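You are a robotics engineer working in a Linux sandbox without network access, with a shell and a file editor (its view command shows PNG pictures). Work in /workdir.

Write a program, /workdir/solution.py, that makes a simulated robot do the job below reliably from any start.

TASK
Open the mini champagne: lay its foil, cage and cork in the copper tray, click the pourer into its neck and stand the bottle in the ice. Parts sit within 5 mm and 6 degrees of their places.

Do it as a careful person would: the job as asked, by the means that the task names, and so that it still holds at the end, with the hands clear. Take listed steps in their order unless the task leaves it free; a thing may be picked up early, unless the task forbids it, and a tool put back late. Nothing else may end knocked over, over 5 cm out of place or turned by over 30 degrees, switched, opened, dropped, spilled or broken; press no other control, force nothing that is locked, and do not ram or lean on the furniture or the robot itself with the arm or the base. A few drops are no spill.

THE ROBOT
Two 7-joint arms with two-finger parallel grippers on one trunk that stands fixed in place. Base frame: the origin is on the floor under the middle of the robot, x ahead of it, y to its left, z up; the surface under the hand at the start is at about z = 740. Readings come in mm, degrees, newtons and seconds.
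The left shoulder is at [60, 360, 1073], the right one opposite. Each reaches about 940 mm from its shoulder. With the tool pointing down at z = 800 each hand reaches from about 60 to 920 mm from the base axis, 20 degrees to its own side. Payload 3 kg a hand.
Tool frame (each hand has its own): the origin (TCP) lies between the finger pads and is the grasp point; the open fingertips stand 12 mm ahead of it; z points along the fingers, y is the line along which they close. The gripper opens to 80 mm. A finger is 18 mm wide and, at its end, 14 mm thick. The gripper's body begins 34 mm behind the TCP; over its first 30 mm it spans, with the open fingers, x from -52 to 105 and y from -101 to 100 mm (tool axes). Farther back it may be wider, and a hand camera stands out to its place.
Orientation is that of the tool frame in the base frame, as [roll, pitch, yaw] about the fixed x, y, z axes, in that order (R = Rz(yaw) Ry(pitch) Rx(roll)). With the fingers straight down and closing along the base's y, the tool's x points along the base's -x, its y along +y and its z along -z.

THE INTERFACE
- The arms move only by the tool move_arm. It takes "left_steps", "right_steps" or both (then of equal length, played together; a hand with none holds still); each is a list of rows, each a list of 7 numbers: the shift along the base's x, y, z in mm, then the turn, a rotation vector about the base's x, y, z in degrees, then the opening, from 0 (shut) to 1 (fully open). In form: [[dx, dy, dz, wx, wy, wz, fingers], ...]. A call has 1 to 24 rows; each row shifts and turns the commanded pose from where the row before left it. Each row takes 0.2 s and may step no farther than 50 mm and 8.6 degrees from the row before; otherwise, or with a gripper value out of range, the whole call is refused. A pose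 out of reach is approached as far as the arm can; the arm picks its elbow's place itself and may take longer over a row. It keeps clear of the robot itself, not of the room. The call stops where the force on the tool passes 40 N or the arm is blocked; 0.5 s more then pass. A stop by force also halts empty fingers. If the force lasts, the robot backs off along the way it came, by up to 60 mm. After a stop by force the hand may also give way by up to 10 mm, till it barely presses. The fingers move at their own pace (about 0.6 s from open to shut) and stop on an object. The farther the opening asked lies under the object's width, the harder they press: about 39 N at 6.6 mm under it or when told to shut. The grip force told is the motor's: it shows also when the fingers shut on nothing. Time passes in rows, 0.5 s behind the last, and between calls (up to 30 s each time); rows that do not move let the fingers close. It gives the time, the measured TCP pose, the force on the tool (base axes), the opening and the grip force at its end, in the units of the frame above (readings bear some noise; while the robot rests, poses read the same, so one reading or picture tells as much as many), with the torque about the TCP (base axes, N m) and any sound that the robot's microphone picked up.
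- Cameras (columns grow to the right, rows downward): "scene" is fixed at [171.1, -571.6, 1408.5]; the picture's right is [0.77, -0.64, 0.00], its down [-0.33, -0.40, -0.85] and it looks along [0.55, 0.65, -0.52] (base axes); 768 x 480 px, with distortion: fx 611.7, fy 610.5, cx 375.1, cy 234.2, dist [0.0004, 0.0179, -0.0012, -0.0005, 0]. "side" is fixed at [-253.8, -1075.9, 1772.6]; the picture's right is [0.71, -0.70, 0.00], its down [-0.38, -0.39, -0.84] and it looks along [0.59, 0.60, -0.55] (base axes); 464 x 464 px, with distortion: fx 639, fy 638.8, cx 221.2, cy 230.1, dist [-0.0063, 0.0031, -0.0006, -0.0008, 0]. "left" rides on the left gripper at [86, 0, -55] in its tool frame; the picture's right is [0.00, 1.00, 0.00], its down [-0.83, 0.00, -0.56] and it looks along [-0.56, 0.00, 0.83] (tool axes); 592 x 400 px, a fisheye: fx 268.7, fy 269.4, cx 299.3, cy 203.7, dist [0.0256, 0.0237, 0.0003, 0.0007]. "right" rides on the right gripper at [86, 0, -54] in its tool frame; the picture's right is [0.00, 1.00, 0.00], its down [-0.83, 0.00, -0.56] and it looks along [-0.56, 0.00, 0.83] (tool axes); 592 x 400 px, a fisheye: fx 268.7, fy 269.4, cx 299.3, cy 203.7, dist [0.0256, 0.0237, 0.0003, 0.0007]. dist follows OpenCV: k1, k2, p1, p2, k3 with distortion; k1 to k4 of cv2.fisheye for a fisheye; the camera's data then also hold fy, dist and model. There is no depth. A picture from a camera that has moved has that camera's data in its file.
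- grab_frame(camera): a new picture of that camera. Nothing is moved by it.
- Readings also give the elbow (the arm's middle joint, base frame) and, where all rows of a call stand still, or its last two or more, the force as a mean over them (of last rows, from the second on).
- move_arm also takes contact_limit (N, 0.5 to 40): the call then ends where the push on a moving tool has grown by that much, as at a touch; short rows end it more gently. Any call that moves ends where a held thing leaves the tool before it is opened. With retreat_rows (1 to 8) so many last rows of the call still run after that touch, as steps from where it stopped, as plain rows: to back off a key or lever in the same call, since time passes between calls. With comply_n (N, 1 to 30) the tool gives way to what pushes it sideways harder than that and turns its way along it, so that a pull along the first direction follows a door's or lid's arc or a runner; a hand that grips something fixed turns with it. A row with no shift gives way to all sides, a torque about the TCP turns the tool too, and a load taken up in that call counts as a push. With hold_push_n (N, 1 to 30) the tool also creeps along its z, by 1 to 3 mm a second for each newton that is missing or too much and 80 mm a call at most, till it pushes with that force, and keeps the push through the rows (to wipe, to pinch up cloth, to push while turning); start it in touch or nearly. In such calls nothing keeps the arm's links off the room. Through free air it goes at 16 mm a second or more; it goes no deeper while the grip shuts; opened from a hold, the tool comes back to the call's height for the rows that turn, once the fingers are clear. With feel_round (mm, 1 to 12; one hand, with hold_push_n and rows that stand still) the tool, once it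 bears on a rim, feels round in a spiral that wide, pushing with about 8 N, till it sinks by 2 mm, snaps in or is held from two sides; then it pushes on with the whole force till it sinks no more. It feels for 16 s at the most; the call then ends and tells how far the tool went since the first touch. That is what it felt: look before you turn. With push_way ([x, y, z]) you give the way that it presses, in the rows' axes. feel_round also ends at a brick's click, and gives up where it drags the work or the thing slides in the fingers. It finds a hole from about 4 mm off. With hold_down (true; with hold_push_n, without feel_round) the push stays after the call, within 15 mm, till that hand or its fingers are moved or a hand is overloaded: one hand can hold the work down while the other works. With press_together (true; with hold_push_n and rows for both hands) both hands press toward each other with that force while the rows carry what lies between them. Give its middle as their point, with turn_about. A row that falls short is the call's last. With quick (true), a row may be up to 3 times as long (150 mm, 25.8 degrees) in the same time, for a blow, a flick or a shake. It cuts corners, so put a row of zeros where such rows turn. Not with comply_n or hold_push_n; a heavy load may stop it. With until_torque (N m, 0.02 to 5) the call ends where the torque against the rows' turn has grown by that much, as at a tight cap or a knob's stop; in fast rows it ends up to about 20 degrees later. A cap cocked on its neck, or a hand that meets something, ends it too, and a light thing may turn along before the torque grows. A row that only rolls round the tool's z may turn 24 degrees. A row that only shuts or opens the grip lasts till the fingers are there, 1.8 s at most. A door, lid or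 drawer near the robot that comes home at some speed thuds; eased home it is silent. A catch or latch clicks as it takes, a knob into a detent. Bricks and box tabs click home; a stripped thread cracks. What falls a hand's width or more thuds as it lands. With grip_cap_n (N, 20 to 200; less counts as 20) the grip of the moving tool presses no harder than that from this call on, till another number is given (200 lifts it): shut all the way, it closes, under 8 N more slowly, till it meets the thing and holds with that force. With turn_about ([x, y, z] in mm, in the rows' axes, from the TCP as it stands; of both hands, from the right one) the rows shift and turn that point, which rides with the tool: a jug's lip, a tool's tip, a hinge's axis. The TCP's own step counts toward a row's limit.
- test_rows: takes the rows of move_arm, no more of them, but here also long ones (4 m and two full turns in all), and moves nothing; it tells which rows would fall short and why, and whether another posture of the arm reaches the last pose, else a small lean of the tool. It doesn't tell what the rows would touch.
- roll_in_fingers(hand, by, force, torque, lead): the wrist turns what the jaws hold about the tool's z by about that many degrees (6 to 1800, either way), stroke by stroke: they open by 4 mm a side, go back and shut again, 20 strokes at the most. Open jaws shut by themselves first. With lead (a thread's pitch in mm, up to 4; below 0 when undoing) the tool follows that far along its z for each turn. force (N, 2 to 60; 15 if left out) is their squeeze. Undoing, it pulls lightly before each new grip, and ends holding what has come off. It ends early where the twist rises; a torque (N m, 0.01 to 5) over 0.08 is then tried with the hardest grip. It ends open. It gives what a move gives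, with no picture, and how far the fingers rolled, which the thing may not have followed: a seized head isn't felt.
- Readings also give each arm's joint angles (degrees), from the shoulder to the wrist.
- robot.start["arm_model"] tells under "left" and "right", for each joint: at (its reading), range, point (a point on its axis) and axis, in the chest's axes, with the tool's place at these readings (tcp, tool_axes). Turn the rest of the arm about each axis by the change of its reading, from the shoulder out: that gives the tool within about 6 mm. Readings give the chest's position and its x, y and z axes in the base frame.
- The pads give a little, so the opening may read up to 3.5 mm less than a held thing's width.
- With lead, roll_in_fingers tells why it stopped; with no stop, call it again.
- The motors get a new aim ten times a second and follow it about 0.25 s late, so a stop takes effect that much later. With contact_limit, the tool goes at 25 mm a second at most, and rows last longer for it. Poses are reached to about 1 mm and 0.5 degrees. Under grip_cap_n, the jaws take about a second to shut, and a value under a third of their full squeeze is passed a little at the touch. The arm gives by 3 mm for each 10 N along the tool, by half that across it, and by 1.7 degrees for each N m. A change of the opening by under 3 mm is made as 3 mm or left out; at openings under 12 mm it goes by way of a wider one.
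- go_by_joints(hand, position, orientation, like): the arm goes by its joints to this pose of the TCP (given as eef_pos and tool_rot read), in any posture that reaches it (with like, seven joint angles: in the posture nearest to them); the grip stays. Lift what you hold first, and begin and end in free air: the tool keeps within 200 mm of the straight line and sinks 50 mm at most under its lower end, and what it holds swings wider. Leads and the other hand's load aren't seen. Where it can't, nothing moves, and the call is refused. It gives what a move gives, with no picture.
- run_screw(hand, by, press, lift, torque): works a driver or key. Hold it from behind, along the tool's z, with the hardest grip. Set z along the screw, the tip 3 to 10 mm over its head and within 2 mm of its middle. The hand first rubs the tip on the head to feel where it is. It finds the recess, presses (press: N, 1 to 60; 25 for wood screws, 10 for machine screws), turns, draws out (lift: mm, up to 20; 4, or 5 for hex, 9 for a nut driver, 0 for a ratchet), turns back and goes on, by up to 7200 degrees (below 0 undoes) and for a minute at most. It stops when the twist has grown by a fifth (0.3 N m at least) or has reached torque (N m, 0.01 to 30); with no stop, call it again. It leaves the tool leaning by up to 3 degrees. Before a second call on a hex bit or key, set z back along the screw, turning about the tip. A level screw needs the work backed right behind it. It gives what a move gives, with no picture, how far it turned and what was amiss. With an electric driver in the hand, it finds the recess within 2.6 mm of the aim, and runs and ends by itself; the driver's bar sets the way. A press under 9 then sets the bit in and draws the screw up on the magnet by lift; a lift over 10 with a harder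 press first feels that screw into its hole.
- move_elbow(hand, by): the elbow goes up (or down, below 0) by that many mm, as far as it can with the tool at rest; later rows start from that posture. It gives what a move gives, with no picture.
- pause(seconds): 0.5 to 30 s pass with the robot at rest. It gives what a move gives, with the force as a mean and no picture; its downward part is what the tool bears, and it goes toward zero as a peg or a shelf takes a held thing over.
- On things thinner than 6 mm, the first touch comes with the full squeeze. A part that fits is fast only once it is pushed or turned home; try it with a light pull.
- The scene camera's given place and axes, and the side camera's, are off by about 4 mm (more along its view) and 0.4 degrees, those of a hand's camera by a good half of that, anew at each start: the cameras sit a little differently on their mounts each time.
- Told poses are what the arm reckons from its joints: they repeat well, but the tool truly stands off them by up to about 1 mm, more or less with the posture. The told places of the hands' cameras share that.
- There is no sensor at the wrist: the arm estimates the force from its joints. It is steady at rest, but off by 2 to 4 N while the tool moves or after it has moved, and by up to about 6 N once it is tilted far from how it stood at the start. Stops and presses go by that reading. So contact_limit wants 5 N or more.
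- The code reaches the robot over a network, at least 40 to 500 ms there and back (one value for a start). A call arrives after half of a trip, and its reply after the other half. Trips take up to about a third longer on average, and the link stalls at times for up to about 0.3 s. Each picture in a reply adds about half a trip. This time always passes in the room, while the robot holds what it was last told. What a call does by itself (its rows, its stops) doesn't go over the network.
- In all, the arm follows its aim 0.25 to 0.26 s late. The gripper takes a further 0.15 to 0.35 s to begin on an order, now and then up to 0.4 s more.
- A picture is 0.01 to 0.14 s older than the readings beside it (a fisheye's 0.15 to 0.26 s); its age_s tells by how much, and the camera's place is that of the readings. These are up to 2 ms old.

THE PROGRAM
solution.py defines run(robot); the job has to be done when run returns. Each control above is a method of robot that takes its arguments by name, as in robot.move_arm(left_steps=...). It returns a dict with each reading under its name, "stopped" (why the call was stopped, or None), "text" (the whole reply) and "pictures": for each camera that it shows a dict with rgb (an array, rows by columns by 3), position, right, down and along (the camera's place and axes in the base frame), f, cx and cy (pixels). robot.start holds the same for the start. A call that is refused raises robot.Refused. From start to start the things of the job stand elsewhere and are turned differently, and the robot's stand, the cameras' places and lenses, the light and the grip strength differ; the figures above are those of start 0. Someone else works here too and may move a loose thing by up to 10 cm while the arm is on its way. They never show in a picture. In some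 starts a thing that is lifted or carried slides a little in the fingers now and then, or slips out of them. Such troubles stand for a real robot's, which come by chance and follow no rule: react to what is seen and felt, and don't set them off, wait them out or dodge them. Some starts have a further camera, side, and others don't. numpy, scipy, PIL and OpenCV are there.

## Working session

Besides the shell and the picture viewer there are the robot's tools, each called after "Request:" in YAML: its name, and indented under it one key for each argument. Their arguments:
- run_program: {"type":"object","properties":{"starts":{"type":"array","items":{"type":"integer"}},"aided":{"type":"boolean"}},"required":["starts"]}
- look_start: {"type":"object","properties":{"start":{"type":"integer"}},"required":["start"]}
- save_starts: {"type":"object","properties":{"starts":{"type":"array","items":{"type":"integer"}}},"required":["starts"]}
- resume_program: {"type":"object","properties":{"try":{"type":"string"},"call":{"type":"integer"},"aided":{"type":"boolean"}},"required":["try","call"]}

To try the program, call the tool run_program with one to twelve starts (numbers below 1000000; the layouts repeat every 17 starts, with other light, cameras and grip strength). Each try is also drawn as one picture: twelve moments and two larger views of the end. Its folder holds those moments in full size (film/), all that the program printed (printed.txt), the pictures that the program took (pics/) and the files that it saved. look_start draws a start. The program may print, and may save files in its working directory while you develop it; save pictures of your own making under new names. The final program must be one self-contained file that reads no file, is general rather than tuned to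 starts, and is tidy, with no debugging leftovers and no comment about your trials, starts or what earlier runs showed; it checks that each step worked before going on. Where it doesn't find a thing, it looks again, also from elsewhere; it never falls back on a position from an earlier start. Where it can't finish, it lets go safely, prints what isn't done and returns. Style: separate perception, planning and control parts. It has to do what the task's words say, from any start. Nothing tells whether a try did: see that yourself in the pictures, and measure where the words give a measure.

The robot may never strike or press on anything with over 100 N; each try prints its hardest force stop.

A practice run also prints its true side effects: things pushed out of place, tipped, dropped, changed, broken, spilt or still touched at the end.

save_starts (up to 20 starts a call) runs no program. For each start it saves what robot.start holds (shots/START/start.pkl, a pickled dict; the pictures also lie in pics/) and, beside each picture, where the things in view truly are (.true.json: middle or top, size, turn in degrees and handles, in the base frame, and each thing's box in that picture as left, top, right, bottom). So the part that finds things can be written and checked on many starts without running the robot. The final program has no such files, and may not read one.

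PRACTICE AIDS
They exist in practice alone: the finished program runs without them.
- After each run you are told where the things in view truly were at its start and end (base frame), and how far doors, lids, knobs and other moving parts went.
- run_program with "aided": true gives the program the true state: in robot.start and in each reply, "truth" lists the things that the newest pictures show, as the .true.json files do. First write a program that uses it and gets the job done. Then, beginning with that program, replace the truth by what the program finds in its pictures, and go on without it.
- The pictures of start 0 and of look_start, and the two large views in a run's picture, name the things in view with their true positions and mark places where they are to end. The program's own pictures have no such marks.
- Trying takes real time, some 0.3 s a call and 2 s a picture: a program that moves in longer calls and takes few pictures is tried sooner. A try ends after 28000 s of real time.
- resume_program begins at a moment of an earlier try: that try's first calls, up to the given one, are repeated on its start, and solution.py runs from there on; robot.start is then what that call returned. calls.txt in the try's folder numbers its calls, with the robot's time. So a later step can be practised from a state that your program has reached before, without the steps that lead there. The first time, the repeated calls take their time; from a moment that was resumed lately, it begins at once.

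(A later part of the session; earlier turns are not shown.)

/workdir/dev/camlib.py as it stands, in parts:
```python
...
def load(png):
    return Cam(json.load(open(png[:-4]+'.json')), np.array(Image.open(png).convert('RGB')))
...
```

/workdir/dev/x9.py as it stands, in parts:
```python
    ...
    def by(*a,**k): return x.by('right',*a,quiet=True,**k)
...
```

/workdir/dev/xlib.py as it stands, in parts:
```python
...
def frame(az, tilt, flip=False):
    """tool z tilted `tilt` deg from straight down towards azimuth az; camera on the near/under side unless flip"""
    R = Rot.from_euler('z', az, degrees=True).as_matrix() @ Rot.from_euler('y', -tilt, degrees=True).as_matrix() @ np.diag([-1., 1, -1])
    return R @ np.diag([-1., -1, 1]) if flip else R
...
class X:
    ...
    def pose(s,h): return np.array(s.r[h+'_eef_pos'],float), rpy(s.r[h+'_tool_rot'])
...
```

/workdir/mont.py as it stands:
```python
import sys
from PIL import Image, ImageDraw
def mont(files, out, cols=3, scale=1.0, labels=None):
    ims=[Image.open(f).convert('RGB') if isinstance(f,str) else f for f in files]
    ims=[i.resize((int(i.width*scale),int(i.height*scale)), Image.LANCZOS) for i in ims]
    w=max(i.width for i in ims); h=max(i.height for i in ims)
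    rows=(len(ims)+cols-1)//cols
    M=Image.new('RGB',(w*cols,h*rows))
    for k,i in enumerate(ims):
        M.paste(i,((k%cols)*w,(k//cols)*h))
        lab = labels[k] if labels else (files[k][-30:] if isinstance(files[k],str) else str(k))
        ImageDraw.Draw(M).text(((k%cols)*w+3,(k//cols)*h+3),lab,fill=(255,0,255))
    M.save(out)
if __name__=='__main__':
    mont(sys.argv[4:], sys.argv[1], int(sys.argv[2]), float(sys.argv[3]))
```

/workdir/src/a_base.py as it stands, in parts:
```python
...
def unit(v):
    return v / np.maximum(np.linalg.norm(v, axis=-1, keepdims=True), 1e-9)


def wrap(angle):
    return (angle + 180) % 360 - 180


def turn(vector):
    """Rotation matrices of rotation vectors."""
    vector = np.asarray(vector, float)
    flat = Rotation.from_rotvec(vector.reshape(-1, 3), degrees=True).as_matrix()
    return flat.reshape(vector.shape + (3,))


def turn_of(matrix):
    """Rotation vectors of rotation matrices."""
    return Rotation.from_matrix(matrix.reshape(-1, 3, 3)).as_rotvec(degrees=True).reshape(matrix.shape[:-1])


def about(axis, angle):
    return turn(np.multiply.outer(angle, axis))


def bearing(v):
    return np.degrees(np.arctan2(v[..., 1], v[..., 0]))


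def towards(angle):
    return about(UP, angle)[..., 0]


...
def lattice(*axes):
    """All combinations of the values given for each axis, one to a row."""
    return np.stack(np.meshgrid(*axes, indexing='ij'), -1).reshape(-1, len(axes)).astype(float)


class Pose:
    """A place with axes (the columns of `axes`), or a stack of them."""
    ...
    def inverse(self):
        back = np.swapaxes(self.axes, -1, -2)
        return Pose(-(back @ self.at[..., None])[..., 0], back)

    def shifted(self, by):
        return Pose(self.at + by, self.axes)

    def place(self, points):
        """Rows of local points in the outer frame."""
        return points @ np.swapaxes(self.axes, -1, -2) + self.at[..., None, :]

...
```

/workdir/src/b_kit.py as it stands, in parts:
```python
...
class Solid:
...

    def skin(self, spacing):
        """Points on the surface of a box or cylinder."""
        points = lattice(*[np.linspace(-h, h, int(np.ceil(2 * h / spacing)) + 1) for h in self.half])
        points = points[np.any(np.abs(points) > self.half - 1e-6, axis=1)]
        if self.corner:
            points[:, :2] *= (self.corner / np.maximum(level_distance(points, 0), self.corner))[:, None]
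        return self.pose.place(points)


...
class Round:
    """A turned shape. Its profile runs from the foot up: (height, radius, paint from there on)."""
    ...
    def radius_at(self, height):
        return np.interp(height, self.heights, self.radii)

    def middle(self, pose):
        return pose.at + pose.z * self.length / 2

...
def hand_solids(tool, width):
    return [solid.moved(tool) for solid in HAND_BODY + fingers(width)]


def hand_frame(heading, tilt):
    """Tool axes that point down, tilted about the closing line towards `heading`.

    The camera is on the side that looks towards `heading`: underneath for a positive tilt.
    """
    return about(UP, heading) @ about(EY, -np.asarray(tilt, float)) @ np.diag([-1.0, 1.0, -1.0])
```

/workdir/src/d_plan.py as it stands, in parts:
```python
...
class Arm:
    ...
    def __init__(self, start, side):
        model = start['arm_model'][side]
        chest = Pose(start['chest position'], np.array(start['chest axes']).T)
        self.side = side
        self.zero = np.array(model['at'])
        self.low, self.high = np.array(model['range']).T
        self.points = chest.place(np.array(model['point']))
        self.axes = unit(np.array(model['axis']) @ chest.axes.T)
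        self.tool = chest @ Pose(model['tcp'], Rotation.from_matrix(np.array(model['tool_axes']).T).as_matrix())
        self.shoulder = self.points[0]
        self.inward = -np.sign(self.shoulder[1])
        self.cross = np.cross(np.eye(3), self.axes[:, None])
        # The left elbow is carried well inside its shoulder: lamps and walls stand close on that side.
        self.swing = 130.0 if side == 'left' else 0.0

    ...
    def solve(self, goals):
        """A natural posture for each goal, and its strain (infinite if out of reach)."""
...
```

View /workdir/view/a.png

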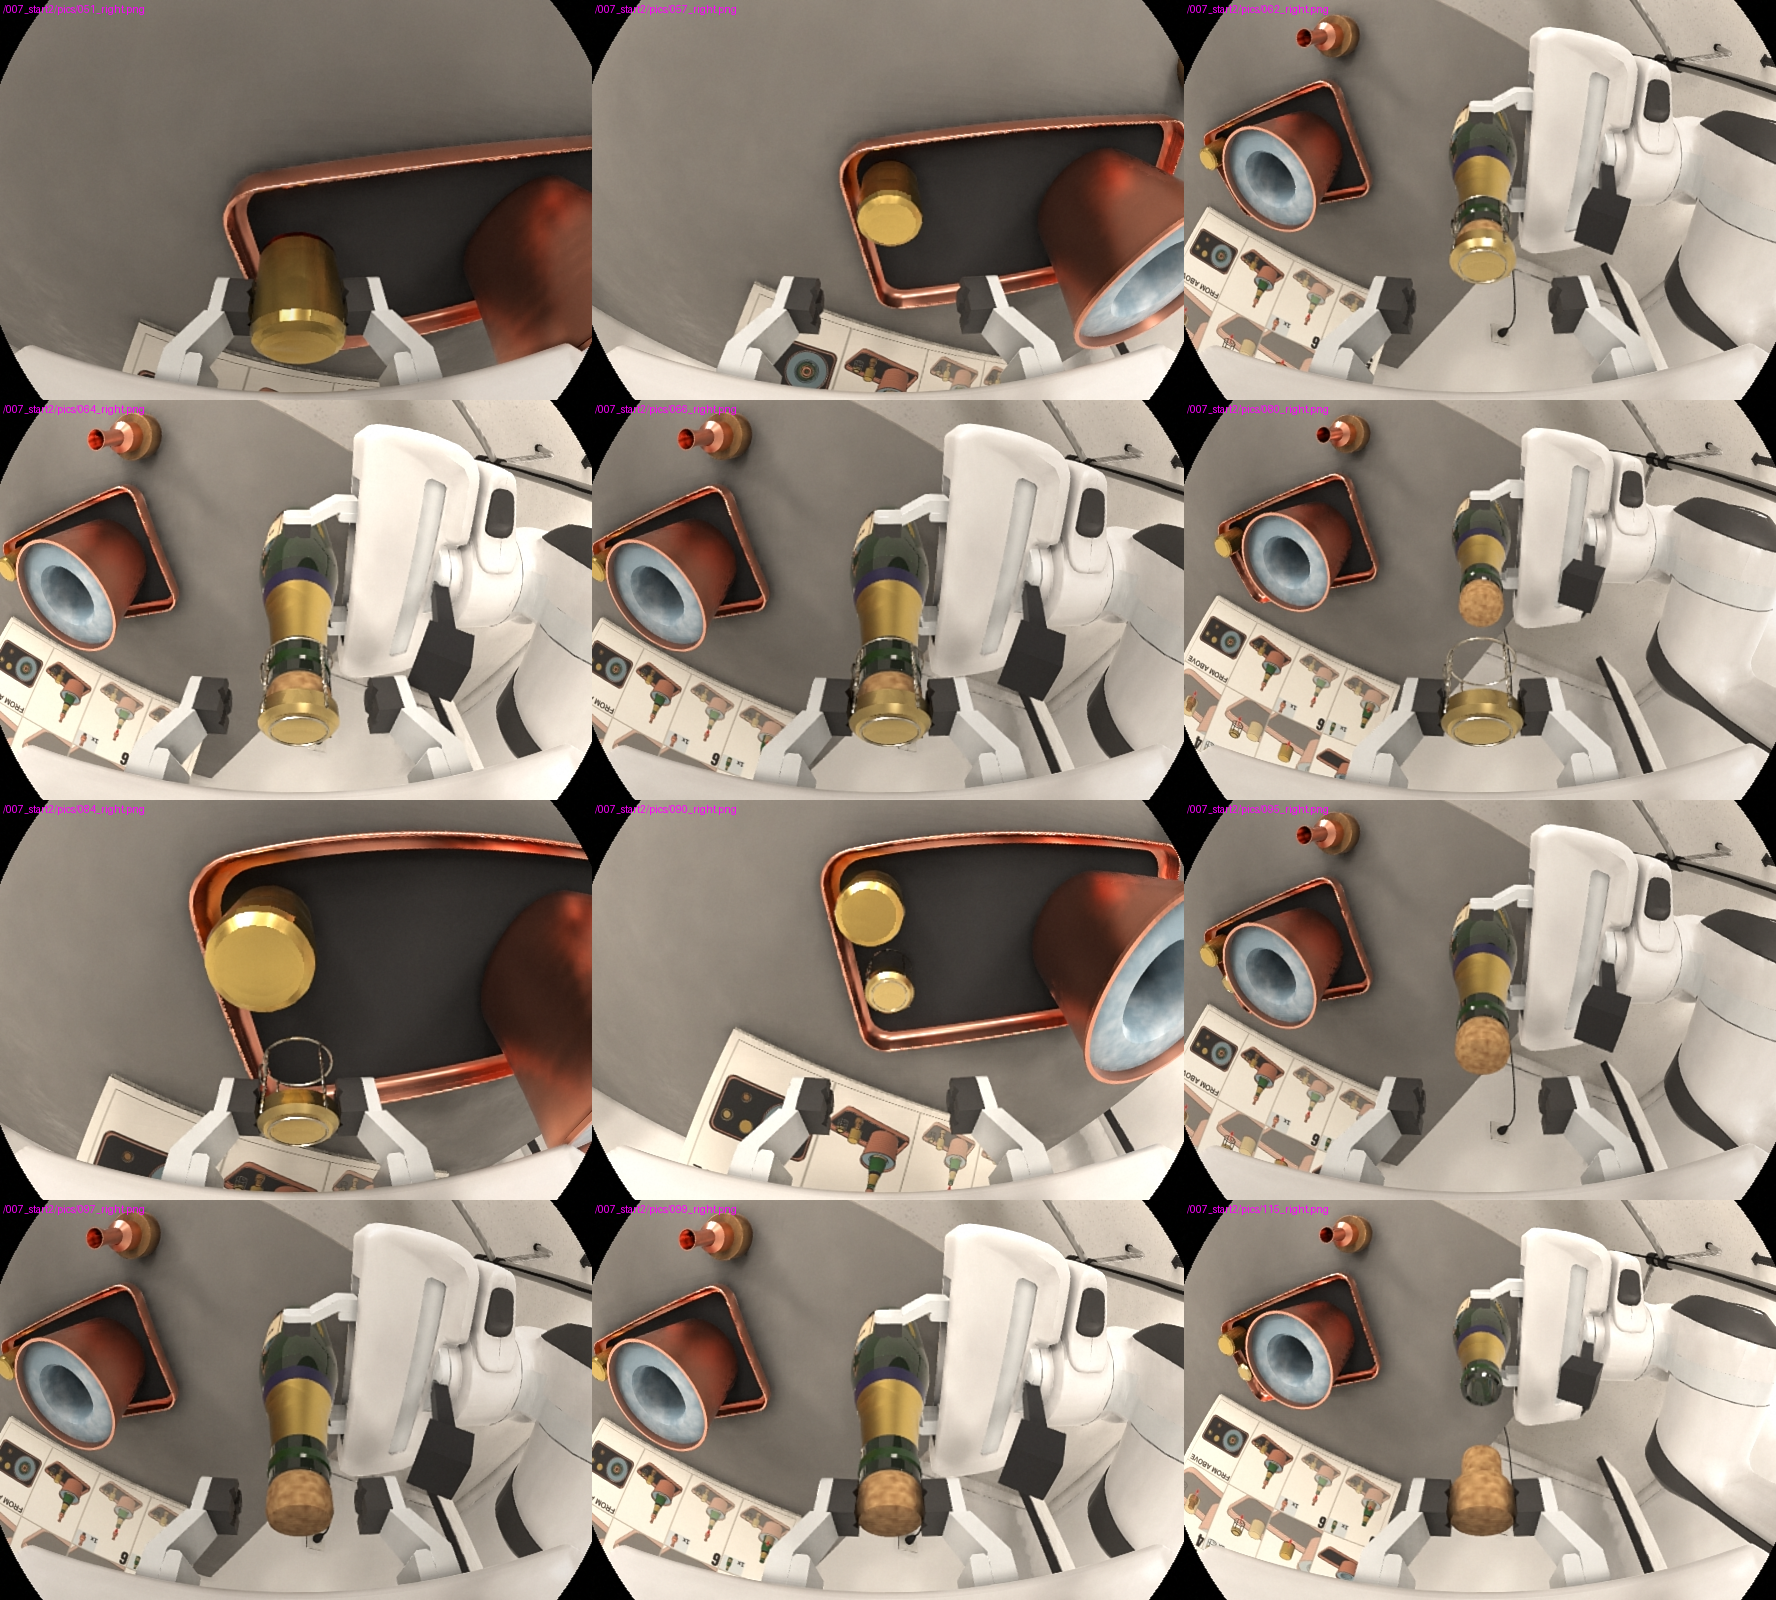

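View /workdir/view/b.png

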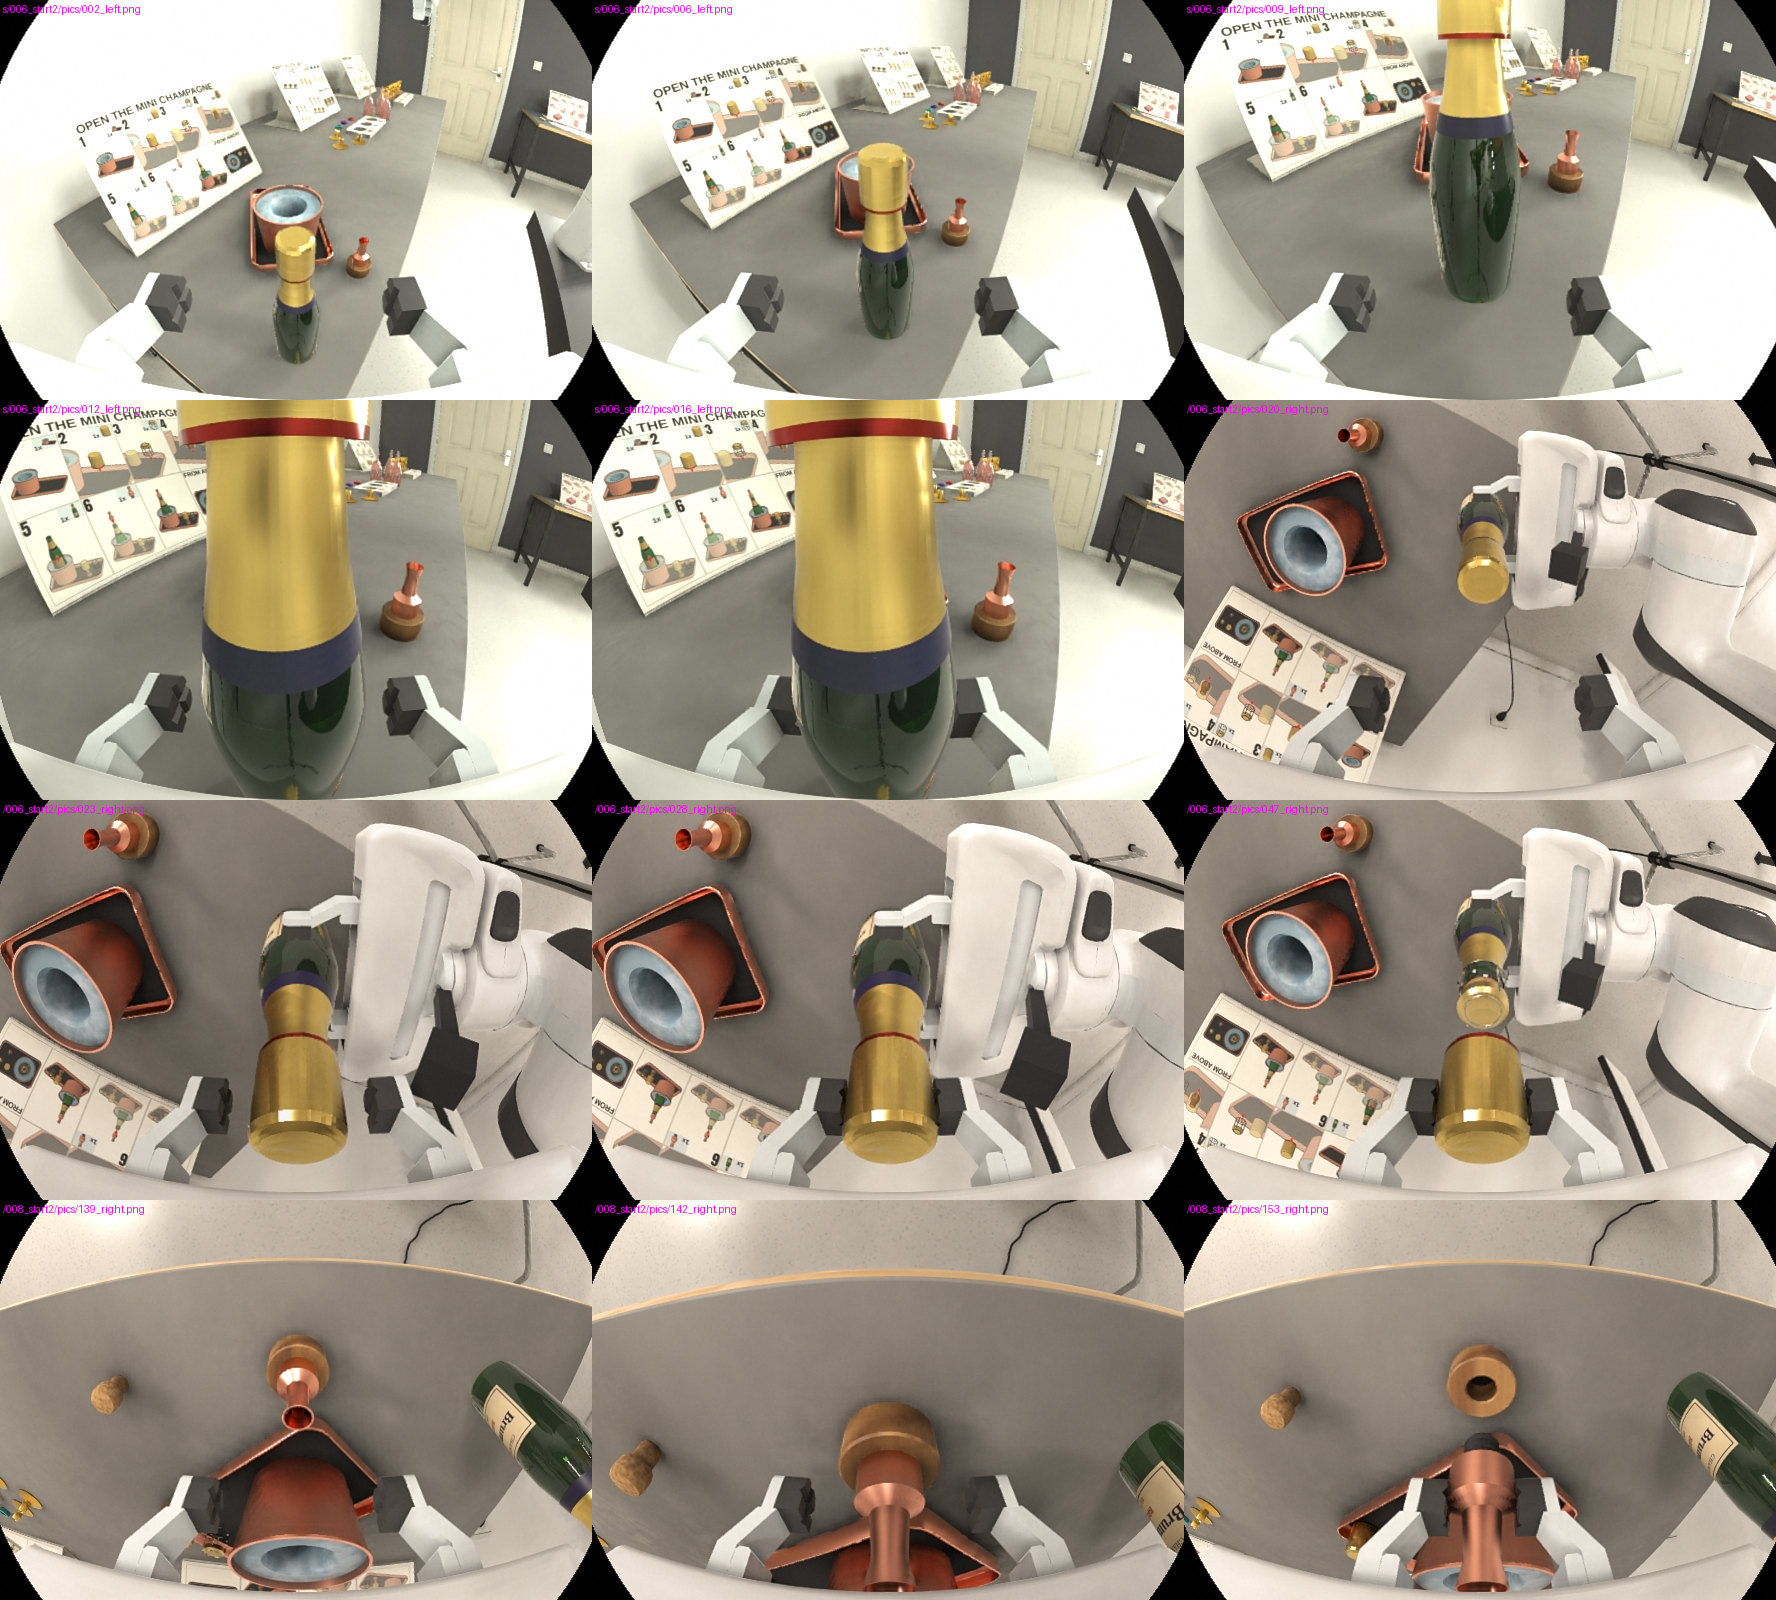

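```bash
cd /workdir && python3 - <<'EOF'
import re
p='src/b_kit.py'
s=open(p).read()
s=s.replace('''    def skin(self, spacing):''','''    def entry(self, eye, rays):
        """How far each ray from `eye` goes before it meets the solid's outer surface."""
        eye, rays, half = self.pose.local(eye), rays @ self.pose.axes + 1e-9, self.half + self.pad
        ends = np.stack([(-half - eye) / rays, (half - eye) / rays])
        near, far = ends.min(0).max(-1), ends.max(0).min(-1)
        if self.corner + self.pad == half[0]:
            curved = np.array([1, 1, self.pad > 0])
            a, b = (rays * rays) @ curved, (rays * eye) @ curved
            root = np.sqrt(np.maximum(b * b - a * ((eye * eye) @ curved - half[0] ** 2), 0))
            near, far = np.maximum(near, (-b - root) / a), np.minimum(far, (-b + root) / a)
        return np.where((near < far) & (near > 0), near, np.inf)

    def skin(self, spacing):''')
s=s.replace('''    The camera is on the side that looks towards `heading`: underneath for a positive tilt.
''','''    The camera is on the side away from `heading`: underneath for a positive tilt.
''')
open(p,'w').write(s)
EOF
cat > src/c_see.py <<'EOF'
# ======================================================================================
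# Perception
# ======================================================================================

PAINTS = ('copper', 'cork', 'gold', 'ice', 'glass', 'dark', 'print', 'label')
LENS_FIELD = 60.0       # half the angle of the lens's picture circle
RING = towards(np.arange(0.0, 360.0, 7.5))


def ramp(value, zero, one):
    return np.clip((value - zero) / (one - zero), 0, 1)


def blurred(image, sigma):
    return cv2.GaussianBlur(image, (0, 0), sigma)


def sort_colours(image):
    """How well each pixel of a white-balanced picture matches each paint."""
    hue, saturation, value = cv2.split(cv2.cvtColor(blurred(image, 0.7), cv2.COLOR_RGB2HSV))

    def tint(middle, width, least):
        return ramp(np.abs(wrap(hue - middle)), 1.25 * width, 0.75 * width) * ramp(saturation, 0.6 * least, 1.2 * least)

    level = np.log(value + 0.02)
    dark = ramp(level, np.log(0.45), np.log(0.17))
    busy = ramp(blurred(np.abs(level - blurred(level, 2)), 4), 0.012, 0.035)
    label = tint(38, 16, 0.12) * ramp(saturation, 0.45, 0.35) * (1 - dark)
    return np.dstack([tint(11, 10, 0.24), tint(28, 7, 0.32), tint(44, 9, 0.3), tint(208, 18, 0.1) * (1 - dark),
                      np.maximum(tint(120, 45, 0.09), 0.7 * dark), dark, busy * ramp(value, 0.42, 0.6), label])


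class View:
    """A picture from a hand's fisheye camera. `blockers` are the solids that may hide things in it."""

    def __init__(self, picture, mount_error=Pose(), blockers=()):
        axes = np.array([picture[key] for key in ('right', 'down', 'along')], float).T
        self.pose = Pose(picture['position'], Rotation.from_matrix(axes).as_matrix()) @ mount_error
        self.eye = self.pose.at
        self.focal = np.array([picture['f'], picture['fy']])
        self.centre = np.array([picture['cx'], picture['cy']])
        self.angles = np.linspace(0, np.pi, 1000)
        self.spans = self.angles * np.polyval([*picture['dist'][3::-1], 1], np.minimum(self.angles, 1.3) ** 2)
        image = np.asarray(picture['rgb'], np.float32) / 255
        self.size = np.array(image.shape[1::-1])
        middling = image[::4, ::4][np.abs(image[::4, ::4].mean(-1) - 0.55) < 0.33]
        self.image = image / np.median(middling / middling.mean(-1, keepdims=True), axis=0)
        self.paints = sort_colours(self.image)
        self.sight = self.free_sight(blockers)

    def free_sight(self, blockers):
        """How far the camera sees, for each block of 4 x 4 pixels."""
        grid = (lattice(*[np.arange(1.5, n, 4) for n in self.size]) - self.centre) / self.focal
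        angle = np.interp(np.linalg.norm(grid, axis=1), self.spans, self.angles)[:, None]
        rays = np.hstack([unit(grid) * np.sin(angle), np.cos(angle)]) @ self.pose.axes.T
        sight = np.where(np.degrees(angle[:, 0]) < LENS_FIELD, np.inf, 0)
        for solid in blockers:
            sight = np.minimum(sight, solid.entry(self.eye, rays))
        return sight.reshape(-1, (self.size[1] + 2) // 4)

    def project(self, points):
        local = self.pose.local(points)
        off = np.hypot(local[..., 0], local[..., 1]) + 1e-9
        span = np.interp(np.arctan2(off, local[..., 2]), self.angles, self.spans)
        return local[..., :2] * (span / off)[..., None] * self.focal + self.centre

    def index(self, pixels):
        return np.moveaxis(np.clip(np.rint(pixels), 0, self.size - 1).astype(int), -1, 0)

    def shows(self, points, pixels):
        u, v = self.index(pixels)
        inside = (np.minimum(u, v) > 2) & (u < self.size[0] - 3) & (v < self.size[1] - 3)
        return inside & (np.linalg.norm(points - self.eye, axis=-1) < self.sight[u // 4, v // 4])

    def paint(self, pixels, paints):
        u, v = self.index(pixels)
        return self.paints[v, u, paints]

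    def read(self, points, paints):
        """The match with the paints at these points (zero if hidden), and which points are in sight."""
        pixels = self.project(points)
        shown = self.shows(points, pixels)
        return self.paint(pixels, paints) * shown, shown

    def colours(self, pixels):
        return cv2.remap(self.image, pixels.astype(np.float32), None, cv2.INTER_LINEAR, borderMode=cv2.BORDER_REPLICATE)


class Appearance:
    """What a thing looks like.

    `probes` gives points that should show their paint (marked 1) and points that should not (0);
    `outline` gives points on its edges, with the edge's direction, the outward direction and the paint.
    """

    def match(self, poses, views):
        """From 0 to 1: how well the views show the thing at each of these poses."""
        sums = np.zeros((2, len(poses), 2))
        for view in views:
            points, paints, wanted = self.probes(poses, view.eye)
            sums += np.array(view.read(points, paints)) @ np.stack([wanted / wanted.sum(), (1 - wanted) / (1 - wanted).sum()], 1)
        inside, outside = (sums[0] / np.maximum(sums[1], (0.5, 0.2))).T
        return inside - outside

    def search(self, poses, views, step, swing=0.0):
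        """The best matching pose near any of the given ones, and its match."""
        poses = poses[np.argsort(-self.match(poses, views))[:12]]
        moves = lattice((0, -1, 1), (0, -1, 1), (0, -1, 1) if swing else (0,))
        for scale in (0.6, 0.4, 0.25, 0.15):
            pivots = poses.place(self.pivot[None])
            near = Pose(pivots + moves * (step, step, 0) * scale, about(UP, moves[:, 2] * swing * scale))
            near = near @ poses[:, None].shifted(-pivots)
            values = self.match(Pose(near.at.reshape(-1, 3), near.axes.reshape(-1, 3, 3)), views).reshape(len(poses), -1)
            poses = near[np.arange(len(poses)), values.argmax(1)]
        return poses[values.max(1).argmax()], values.max()

    def fit(self, pose, views, spread, frame=np.eye(3), blurs=(5, 2.5, 1.2, 0.8)):
        """The pose whose outline lies on the edges in the views, and the share of it that found an edge.

        `spread` tells how far the pose may be off, in shifts along and turns about the axes of `frame`.
        """
        pivot = pose.place(self.pivot[None])[0]
        stiffness, change = np.asarray(spread, float) ** -2, np.zeros(6)

        def posed(by):
            return Pose(pivot + by[..., :3] @ frame.T, turn(by[..., 3:] @ frame.T)) @ pose.shifted(-pivot)

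        for blur in blurs:
            offsets = np.arange(-3 * blur - 4, 3 * blur + 4.1, 0.5)
            variants = posed(change + np.vstack([np.zeros(6), 0.1 * np.eye(6)]))
            slopes, strength = map(np.concatenate, zip(*[self.edges(variants, view, offsets, blur) for view in views]))
            step = np.zeros(6)
            for _ in range(12):
                weights = strength * np.exp(-0.5 * ((offsets - (slopes @ step)[:, None]) / blur) ** 2)
                mass = weights.sum(1)
                trust, aim = mass / (mass + 0.6), weights @ offsets / (mass + 1e-9)
                pull = slopes.T * trust / (blur * blur * max(len(mass) / 60, 1))
                step = np.linalg.solve(pull @ slopes + np.diag(stiffness), pull @ aim - stiffness * change)
            change += step
        return posed(change), np.sum(mass > 0.3) / max(len(mass), 20)

    def edges(self, variants, view, offsets, blur):
        """For each outline point: how the variants move it, and the edge strength across it."""
        points, along, outward, paints = self.outline(variants[0], view.eye)
        places = variants[0].place(points)
        pixels = view.project(places)
        shown = view.shows(places, pixels)
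        if not shown.any():
            return np.zeros((0, 6)), np.zeros((0, len(offsets)))
        points, along, outward, paints, pixels = (a[shown] for a in (points, along, outward, paints, pixels))
        ahead, aside = (view.project(variants[0].place(points + 0.2 * way)) - pixels for way in (along, outward))
        across = unit(ahead)[:, ::-1] * (1, -1)
        across *= np.sign(np.sum(across * aside, 1, keepdims=True))
        slopes = np.sum((view.project(variants[1:].place(points)) - pixels) * across, -1).T / 0.1
        profile = pixels[:, None] + offsets[:, None] * across[:, None]
        contrast = np.linalg.norm(gaussian_filter1d(view.colours(profile), max(1.4, blur / 1.5), axis=1, order=1), axis=2)
        inner, outer = (view.paint(profile + side * across[:, None], paints[:, None]) for side in (-2.2, 2.2))
        strength = contrast * ramp(inner - outer, 0.05, 0.45)
        return slopes, (strength / (strength.max(1, keepdims=True) + 0.005)) ** 2


class RoundAppearance(Appearance):
    """A turned shape, of which only the part above the height `above` counts."""

    def __init__(self, shape, above=0.0):
        self.shape, self.above = shape, above
        self.pivot = UP * (above + shape.length) / 2
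        self.paints = np.array([PAINTS.index(paint) if paint else -1 for paint in shape.paints])
        self.inside, self.outside = [], []
        for low, high, paint in zip(shape.heights, shape.heights[1:], self.paints):
            count = int(np.ceil((high - low) / max(8, shape.length / 12)))
            for height in low + (np.arange(count) + 0.5) * (high - low) / max(count, 1):
                radius = shape.radius_at(height)
                if height > above and paint >= 0:
                    self.inside += [(0.55 * radius, 0, height, paint)]
                    self.inside += [(0.3 * radius, side * 0.65 * radius, height, paint) for side in (-1, 1)]
                    self.outside += [(0, side * (radius + 4.5), height, paint) for side in (-1, 1)]
        top, foot = self.inside[-1][3], self.inside[0][3]
        self.inside += [(x * 0.6 * shape.radii[-1], 0, shape.length - 1, top) for x in (-1, 0, 1)]
        self.outside += [(-shape.radii[-1] - 3, side * 4, shape.length + 3, top) for side in (-1, 1)]
        if not above:
            foot_ends = [(shape.radii[0] + 3, -3)] + [(shape.radii[0], 4), (shape.radii[0], 12)] * (not shape.paints[0])
            self.outside += [(x, side * 4, z, foot) for x, z in foot_ends for side in (-1, 1)]

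    def probes(self, poses, eye):
        side = unit(np.cross(poses.z, eye - poses.at))
        facing = Pose(poses.at, np.stack([np.cross(side, poses.z), side, poses.z], -1))
        probes = np.array(self.inside + self.outside)
        wanted = 1.0 * (np.arange(len(probes)) < len(self.inside))
        from_below = np.sum((eye - self.shape.middle(poses)) * poses.z, -1) < 0
        flip = np.where(np.outer(from_below, 1 - wanted)[..., None] * EX > 0, -1, 1)
        return facing.place(probes[:, :3] * flip), probes[:, 3].astype(int), wanted

    def outline(self, pose, eye):
        eye, shape = pose.local(eye), self.shape
        heights = np.concatenate([[0], shape.heights, [shape.length]])
        radii = np.concatenate([[0], shape.radii, [0]])
        paints = np.concatenate([self.paints[:1], self.paints[:-1], self.paints[-2:-1]])
        out, up = unit(np.stack([np.diff(heights), -np.diff(radii)], 1)).T
        limit = (out * radii[:-1] + up * (heights[:-1] - eye[2]))
        facing = np.outer(out, RING @ eye) > limit[:, None]
        edges = []
        for i in np.flatnonzero(paints >= 0):
            ends = [(radii[j], heights[j]) for j in (i, i + 1)]
            slant = np.subtract(*ends[::-1])
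            if abs(limit[i]) < out[i] * np.hypot(*eye[:2]):
                spread = np.degrees(np.arccos(limit[i] / (out[i] * np.hypot(*eye[:2]))))
                count = int(np.linalg.norm(slant) // 2) + 1
                for way in towards(bearing(eye) + np.array([-spread, spread])):
                    for radius, height in ends[0] + np.outer((np.arange(count) + 0.5) / count, slant):
                        edges.append((way * radius + UP * height, unit(way * slant[0] + UP * slant[1]), way * out[i] + UP * up[i], paints[i]))
            for (radius, height), other, sign in zip(ends, (i - 1, i + 1), (-1, 1)):
                if radius:
                    away = unit(sign * slant)
                    for way in RING[facing[i] & (~facing[other] | (paints[other] != paints[i]))][::2 if radius < 16 else 1]:
                        edges.append((way * radius + UP * height, np.cross(UP, way), way * away[0] + UP * away[1], paints[i]))
        points, along, outward, paints = map(np.array, zip(*edges))
        sights = points + unit(eye - points) * np.linspace(2, 1.2 * shape.length, 40)[:, None, None]
        solid = self.paints[np.searchsorted(shape.heights, sights[..., 2]) - 1] >= 0
        within = solid & (np.hypot(sights[..., 0], sights[..., 1]) < np.interp(sights[..., 2], shape.heights, shape.radii, 0, 0) - 0.3)
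        keep = ~within.any(0) & (points[:, 2] >= self.above)
        return points[keep], along[keep], outward[keep], paints[keep]
EOF
cat > dev/lib.py <<'EOF'
# loads src/*.py as one namespace and adds drawing helpers
import sys,pickle,json,glob,time,os; sys.path.insert(0,'/workdir')
for _f in sorted(glob.glob('/workdir/src/*.py')): exec(compile(open(_f).read(),_f,'exec'))
from PIL import Image
from mont import mont
np.set_printoptions(precision=2,suppress=True,linewidth=200)
def start(s): return pickle.load(open(f'/workdir/shots/{s}/start.pkl','rb'))
def tool_of(st,h): return Pose(st[h+'_eef_pos'],Rotation.from_euler('xyz',st[h+'_tool_rot'],degrees=True).as_matrix())
def truth_of(s):
    T={}
    for c in ('right','left','scene','side'):
        try:
            for t in json.load(open(f'/workdir/shots/{s}/pics/000_{c}.true.json'))['things']: T[t['name']]=t
        except FileNotFoundError: pass
    return T
def pic_of(png):
    d=json.load(open(png[:-4]+'.json')); d['rgb']=np.array(Image.open(png).convert('RGB')); return d
def draw(v,sets,s=3,crop=True,pad=20,base=None):
    im=cv2.resize((np.clip(v.image if base is None else base,0,1)*255).astype(np.uint8),None,fx=s,fy=s,interpolation=cv2.INTER_CUBIC); U=[]
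    for P,col in zip(sets,[(0,255,0),(255,0,255),(0,255,255),(255,0,0),(255,255,0),(0,0,255)]*5):
        px=v.project(P); px=px[v.shows(P,px)]; uv=(px+.5)*s-.5; U.append(uv)
        for u in uv: cv2.circle(im,(int(round(u[0])),int(round(u[1]))),1,col,-1)
    U=np.concatenate(U)
    if crop and len(U): lo=np.maximum(U.min(0)-pad,0).astype(int); hi=(U.max(0)+pad).astype(int); im=im[lo[1]:hi[1],lo[0]:hi[0]]
    return Image.fromarray(im)
def outl(app,pose,v): return pose.place(app.outline(pose,v.eye)[0])
EOF
cat > dev/p1.py <<'EOF'
from lib import *
ims=[]
for f in ['runs/007_start2/pics/090_right.png','runs/007_start2/pics/097_right.png','runs/008_start2/pics/153_right.png','shots/55/pics/000_right.png']:
    t=time.time(); v=View(pic_of('../'+f)); print(time.time()-t)
    ims.append(Image.fromarray((np.clip(v.image,0,1)*255).astype(np.uint8)))
    for ch in ((0,1,2),(4,3,5),(6,7,7)): ims.append(Image.fromarray((v.paints[...,ch]*255).astype(np.uint8)))
mont(ims,'../view/a.png',4,.8)
EOF
cd dev && python3 p1.py
```

```text
0.10441112518310547
0.06231093406677246
0.055741310119628906
0.04343891143798828
```

View /workdir/view/a.png

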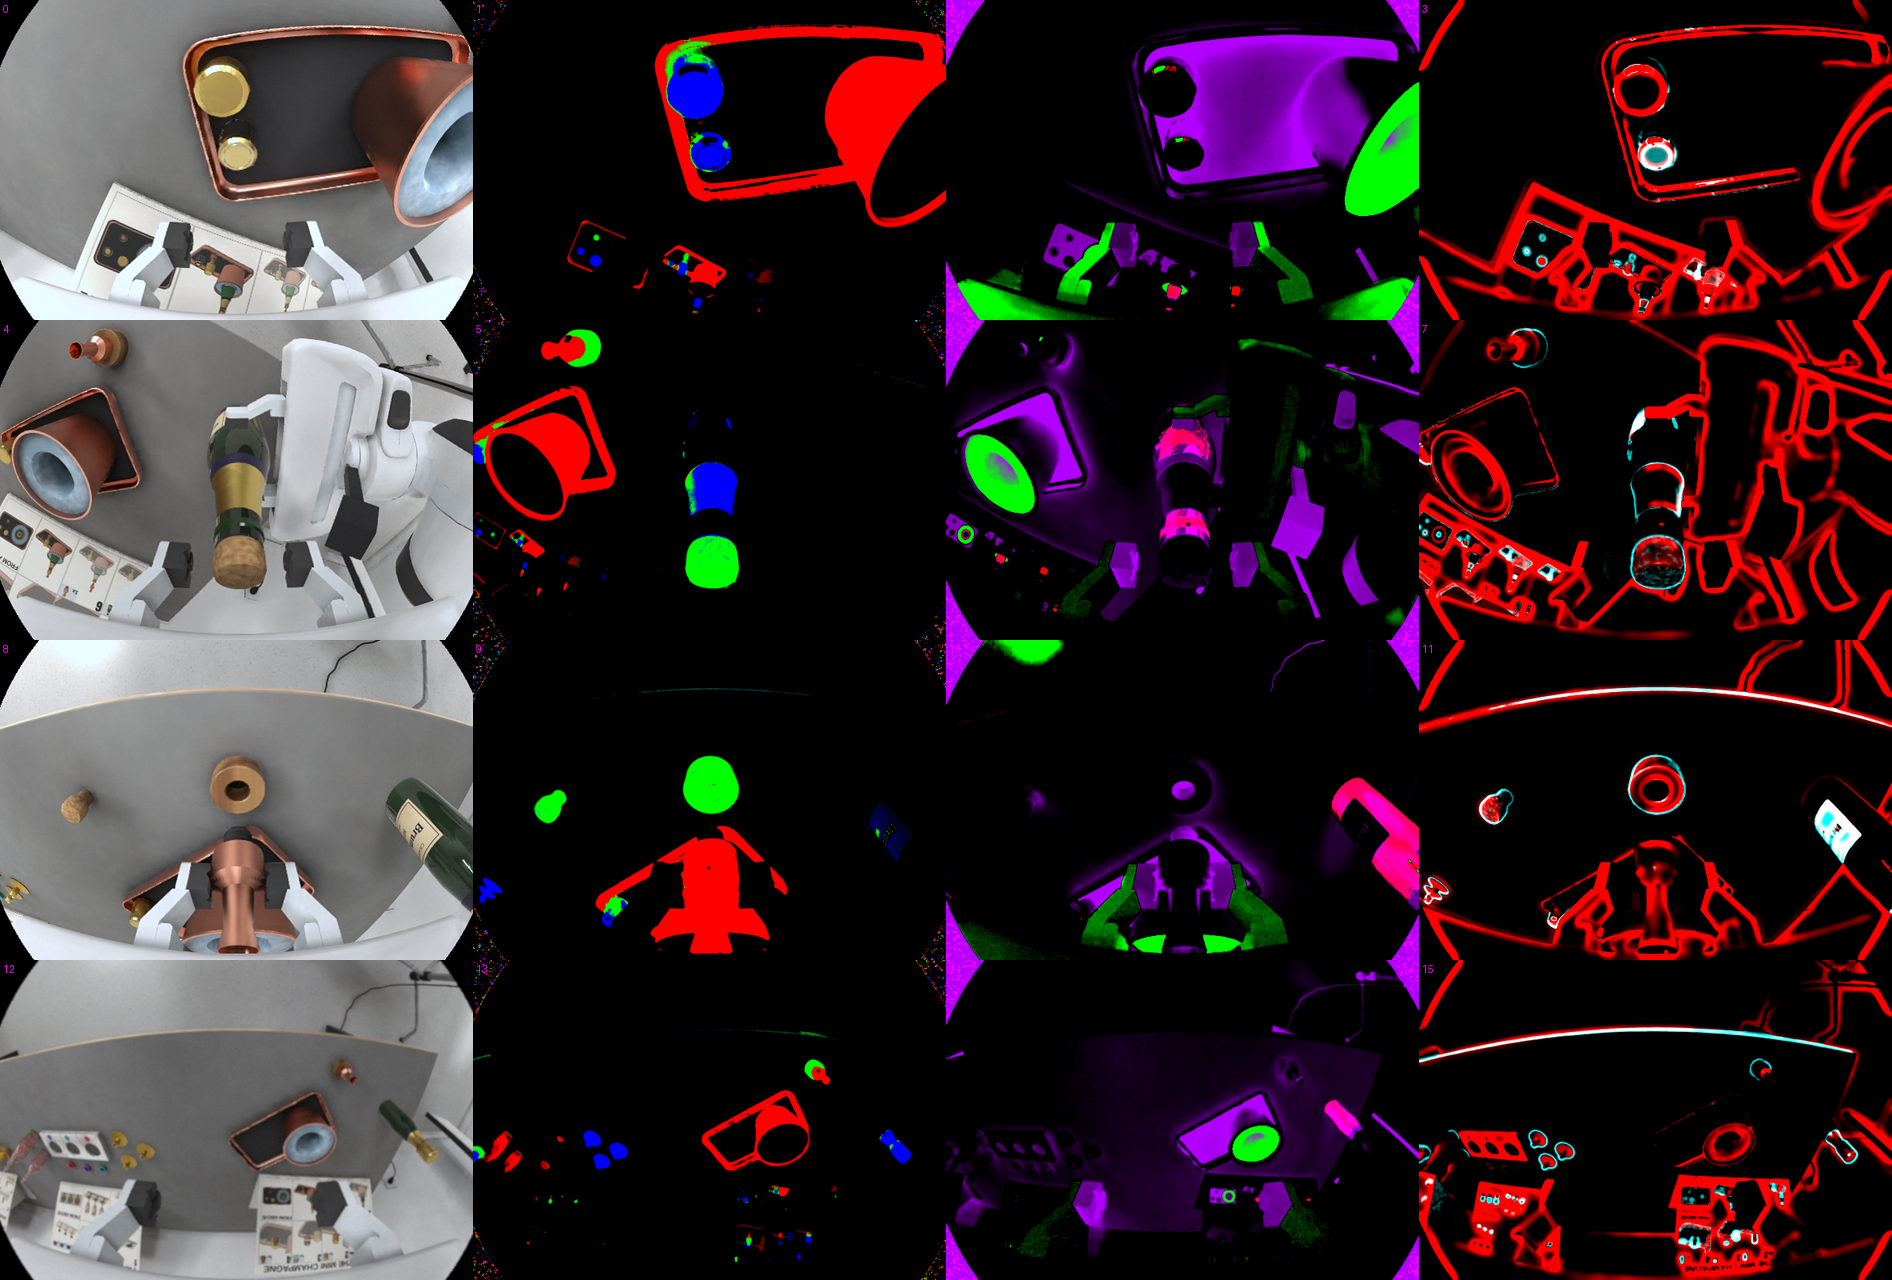

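```bash
cd /workdir && python3 - <<'EOF'
p='src/c_see.py'
s=open(p).read()
s=s.replace('''    return np.dstack([tint(11, 10, 0.24), tint(28, 7, 0.32), tint(44, 9, 0.3), tint(208, 18, 0.1) * (1 - dark),
                      np.maximum(tint(120, 45, 0.09), 0.7 * dark), dark, busy * ramp(value, 0.42, 0.6), label])''',
'''    cork = tint(28, 7, 0.32)
    gold = np.maximum(tint(44, 9, 0.3), 0.5 * cork)     # where gold mirrors copper it looks like cork
    glass = np.maximum(tint(120, 45, 0.09), 0.7 * dark)
    return np.dstack([tint(11, 10, 0.24), cork, gold, tint(208, 18, 0.1) * (1 - dark), glass, dark,
                      ramp(level, np.log(0.35), np.log(0.9)), busy, label])''')
s=s.replace("'dark', 'print', 'label')","'dark', 'light', 'busy', 'label')")
s+='''

def edge(start, end, outward, paint, spacing):
    """Rows of point, direction, outward direction and paint along a straight edge."""
    start, end = np.array(start, float), np.array(end, float)
    count = max(int(np.linalg.norm(end - start) / spacing), 1)
    return [(start + (end - start) * (i + 0.5) / count, unit(end - start), np.array(outward, float), PAINTS.index(paint))
            for i in range(count)]


class EdgedAppearance(Appearance):
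    """A thing whose edges are the same from wherever it is seen."""

    def __init__(self, edges, pivot, margin, extra=()):
        self.edges_, self.pivot = tuple(map(np.array, zip(*edges))), np.array(pivot, float)
        self.marks = [(point + side * margin * outward, paint, side < 0)
                      for point, _, outward, paint in edges[::3] for side in (-1, 1)] + list(extra)

    def probes(self, poses, eye):
        points, paints, wanted = map(np.array, zip(*self.marks))
        return poses.place(points), paints, 1.0 * wanted

    def outline(self, pose, eye):
        return self.edges_


def pad_appearance(mount):
    """The dark pads of the fully open fingers, in the tool's frame."""
    edges = []
    for side in (1, -1):
        for start, end, outward in (((8.8, 42, 9.9), (8.8, 48.6, 9.9), UP), ((8.8, 49.6, 8.9), (8.8, 49.6, -3.6), EY),
                                    ((6.8, 48.6, -5.2), (-7.8, 48.6, -5.2), EY), ((-8.8, 47.6, -5.2), (-8.8, 41.5, -5.2), -UP)):
            edges += edge(*np.array([start, end, outward]) * (1, side, 1), 'dark', 0.8)
    return EdgedAppearance(edges, mount, 1.0)


def calibrate_camera(picture, tool):
    """How a hand's camera sits off its told place, from where it sees the hand's own pads."""
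    view = View(picture)
    pads = pad_appearance(tool.local(view.eye))
    guesses = tool @ Pose(lattice(*[np.arange(-8.0, 8.1)] * 3))
    seen, _ = pads.fit(guesses[pads.match(guesses, [view]).argmax()], [view], (3, 3, 3, 0.2, 0.2, 0.2), tool.axes, (2, 1.2, 0.8))
    return view.pose.inverse() @ tool @ seen.inverse() @ view.pose
'''
open(p,'w').write(s)
EOF
cat > dev/p2.py <<'EOF'
from lib import *
# pad calibration, then bottle + pourer fits against the truth
SEALED=Round('sealed',[(h,r,p) for h,r,p in zip(BOTTLE.heights,BOTTLE.radii,BOTTLE.paints) if h<170]+[(170,13.2,'gold')]+[(h+170,r,p) for h,r,p in zip(FOIL.heights,FOIL.radii,FOIL.paints)])
RACK=Round('rack',[(0,22,'cork'),(21,22,'cork')]+[(h+3,r,p) for h,r,p in zip(POURER.heights,POURER.radii,POURER.paints)][2:])
A={'mini champagne bottle':RoundAppearance(SEALED),'copper pourer':RoundAppearance(RACK)}
E={k:[] for k in A}; M=[]; cal={}; ims=[]
for s in range(77):
    st=start(s); T=truth_of(s); V=[]
    for h in ('left','right'):
        tool=tool_of(st,h); t=time.time(); fix=calibrate_camera(st['pictures'][h],tool); cal[s,h]=fix; M.append(np.r_[fix.at,turn_of(fix.axes)])
        V.append(View(st['pictures'][h],fix,hand_solids(tool,80)))
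    t1=time.time()-t
    for k,a in A.items():
        t=time.time(); seeds=Pose(lattice(np.arange(250,950,12),np.arange(-450,400,12),[740]))
        p,m=a.search(seeds,V,12); t2=time.time()-t; q,f=a.fit(p,V,(5,5,.7,.1,.1,.01)); c=np.array(T[k]['centre'])
        E[k].append(np.r_[(p.at-c)[:2],(q.at-c)[:2],q.at[2]-740,m,f])
        if s in (0,55,7): ims+= [draw(v,[outl(a,q,v)]) for v in V]
print(t1,t2,time.time()-t); M=np.array(M); print(M.mean(0),M.std(0))
for k,e in E.items():
    e=np.array(e); print(k,'\n mean',e.mean(0),'\n sd',e.std(0),'\n min',e.min(0),'\n max',e.max(0))
pickle.dump({k:(v.at,v.axes) for k,v in cal.items()},open('cal.pkl','wb'))
mont(ims,'../view/a.png',4)
EOF
cd dev && python3 p2.py
```

```text
0.18258213996887207 0.14609026908874512 0.21046185493469238
[ 0.11 -0.11 -0.32 -0.    0.01  0.01] [1.77 1.47 3.12 0.01 0.04 0.1 ]
mini champagne bottle 
 mean [ 3.94  8.13  5.39  9.24 -0.07  0.76  0.69] 
 sd [32.59 50.54 31.8  49.33  0.23  0.12  0.11] 
 min [ -8.   -10.2   -9.34  -4.73  -0.56   0.21   0.08] 
 max [197.   264.   198.67 262.88   0.61   0.91   0.79]
copper pourer 
 mean [ 0.13 -0.87 -0.73 -0.5  -0.08  0.83  0.84] 
 sd [1.44 1.96 1.09 1.4  0.24 0.05 0.04] 
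 min [-4.   -5.   -2.97 -3.19 -0.76  0.63  0.63] 
 max [3.6  5.   2.55 3.56 0.61 0.91 0.93]
```

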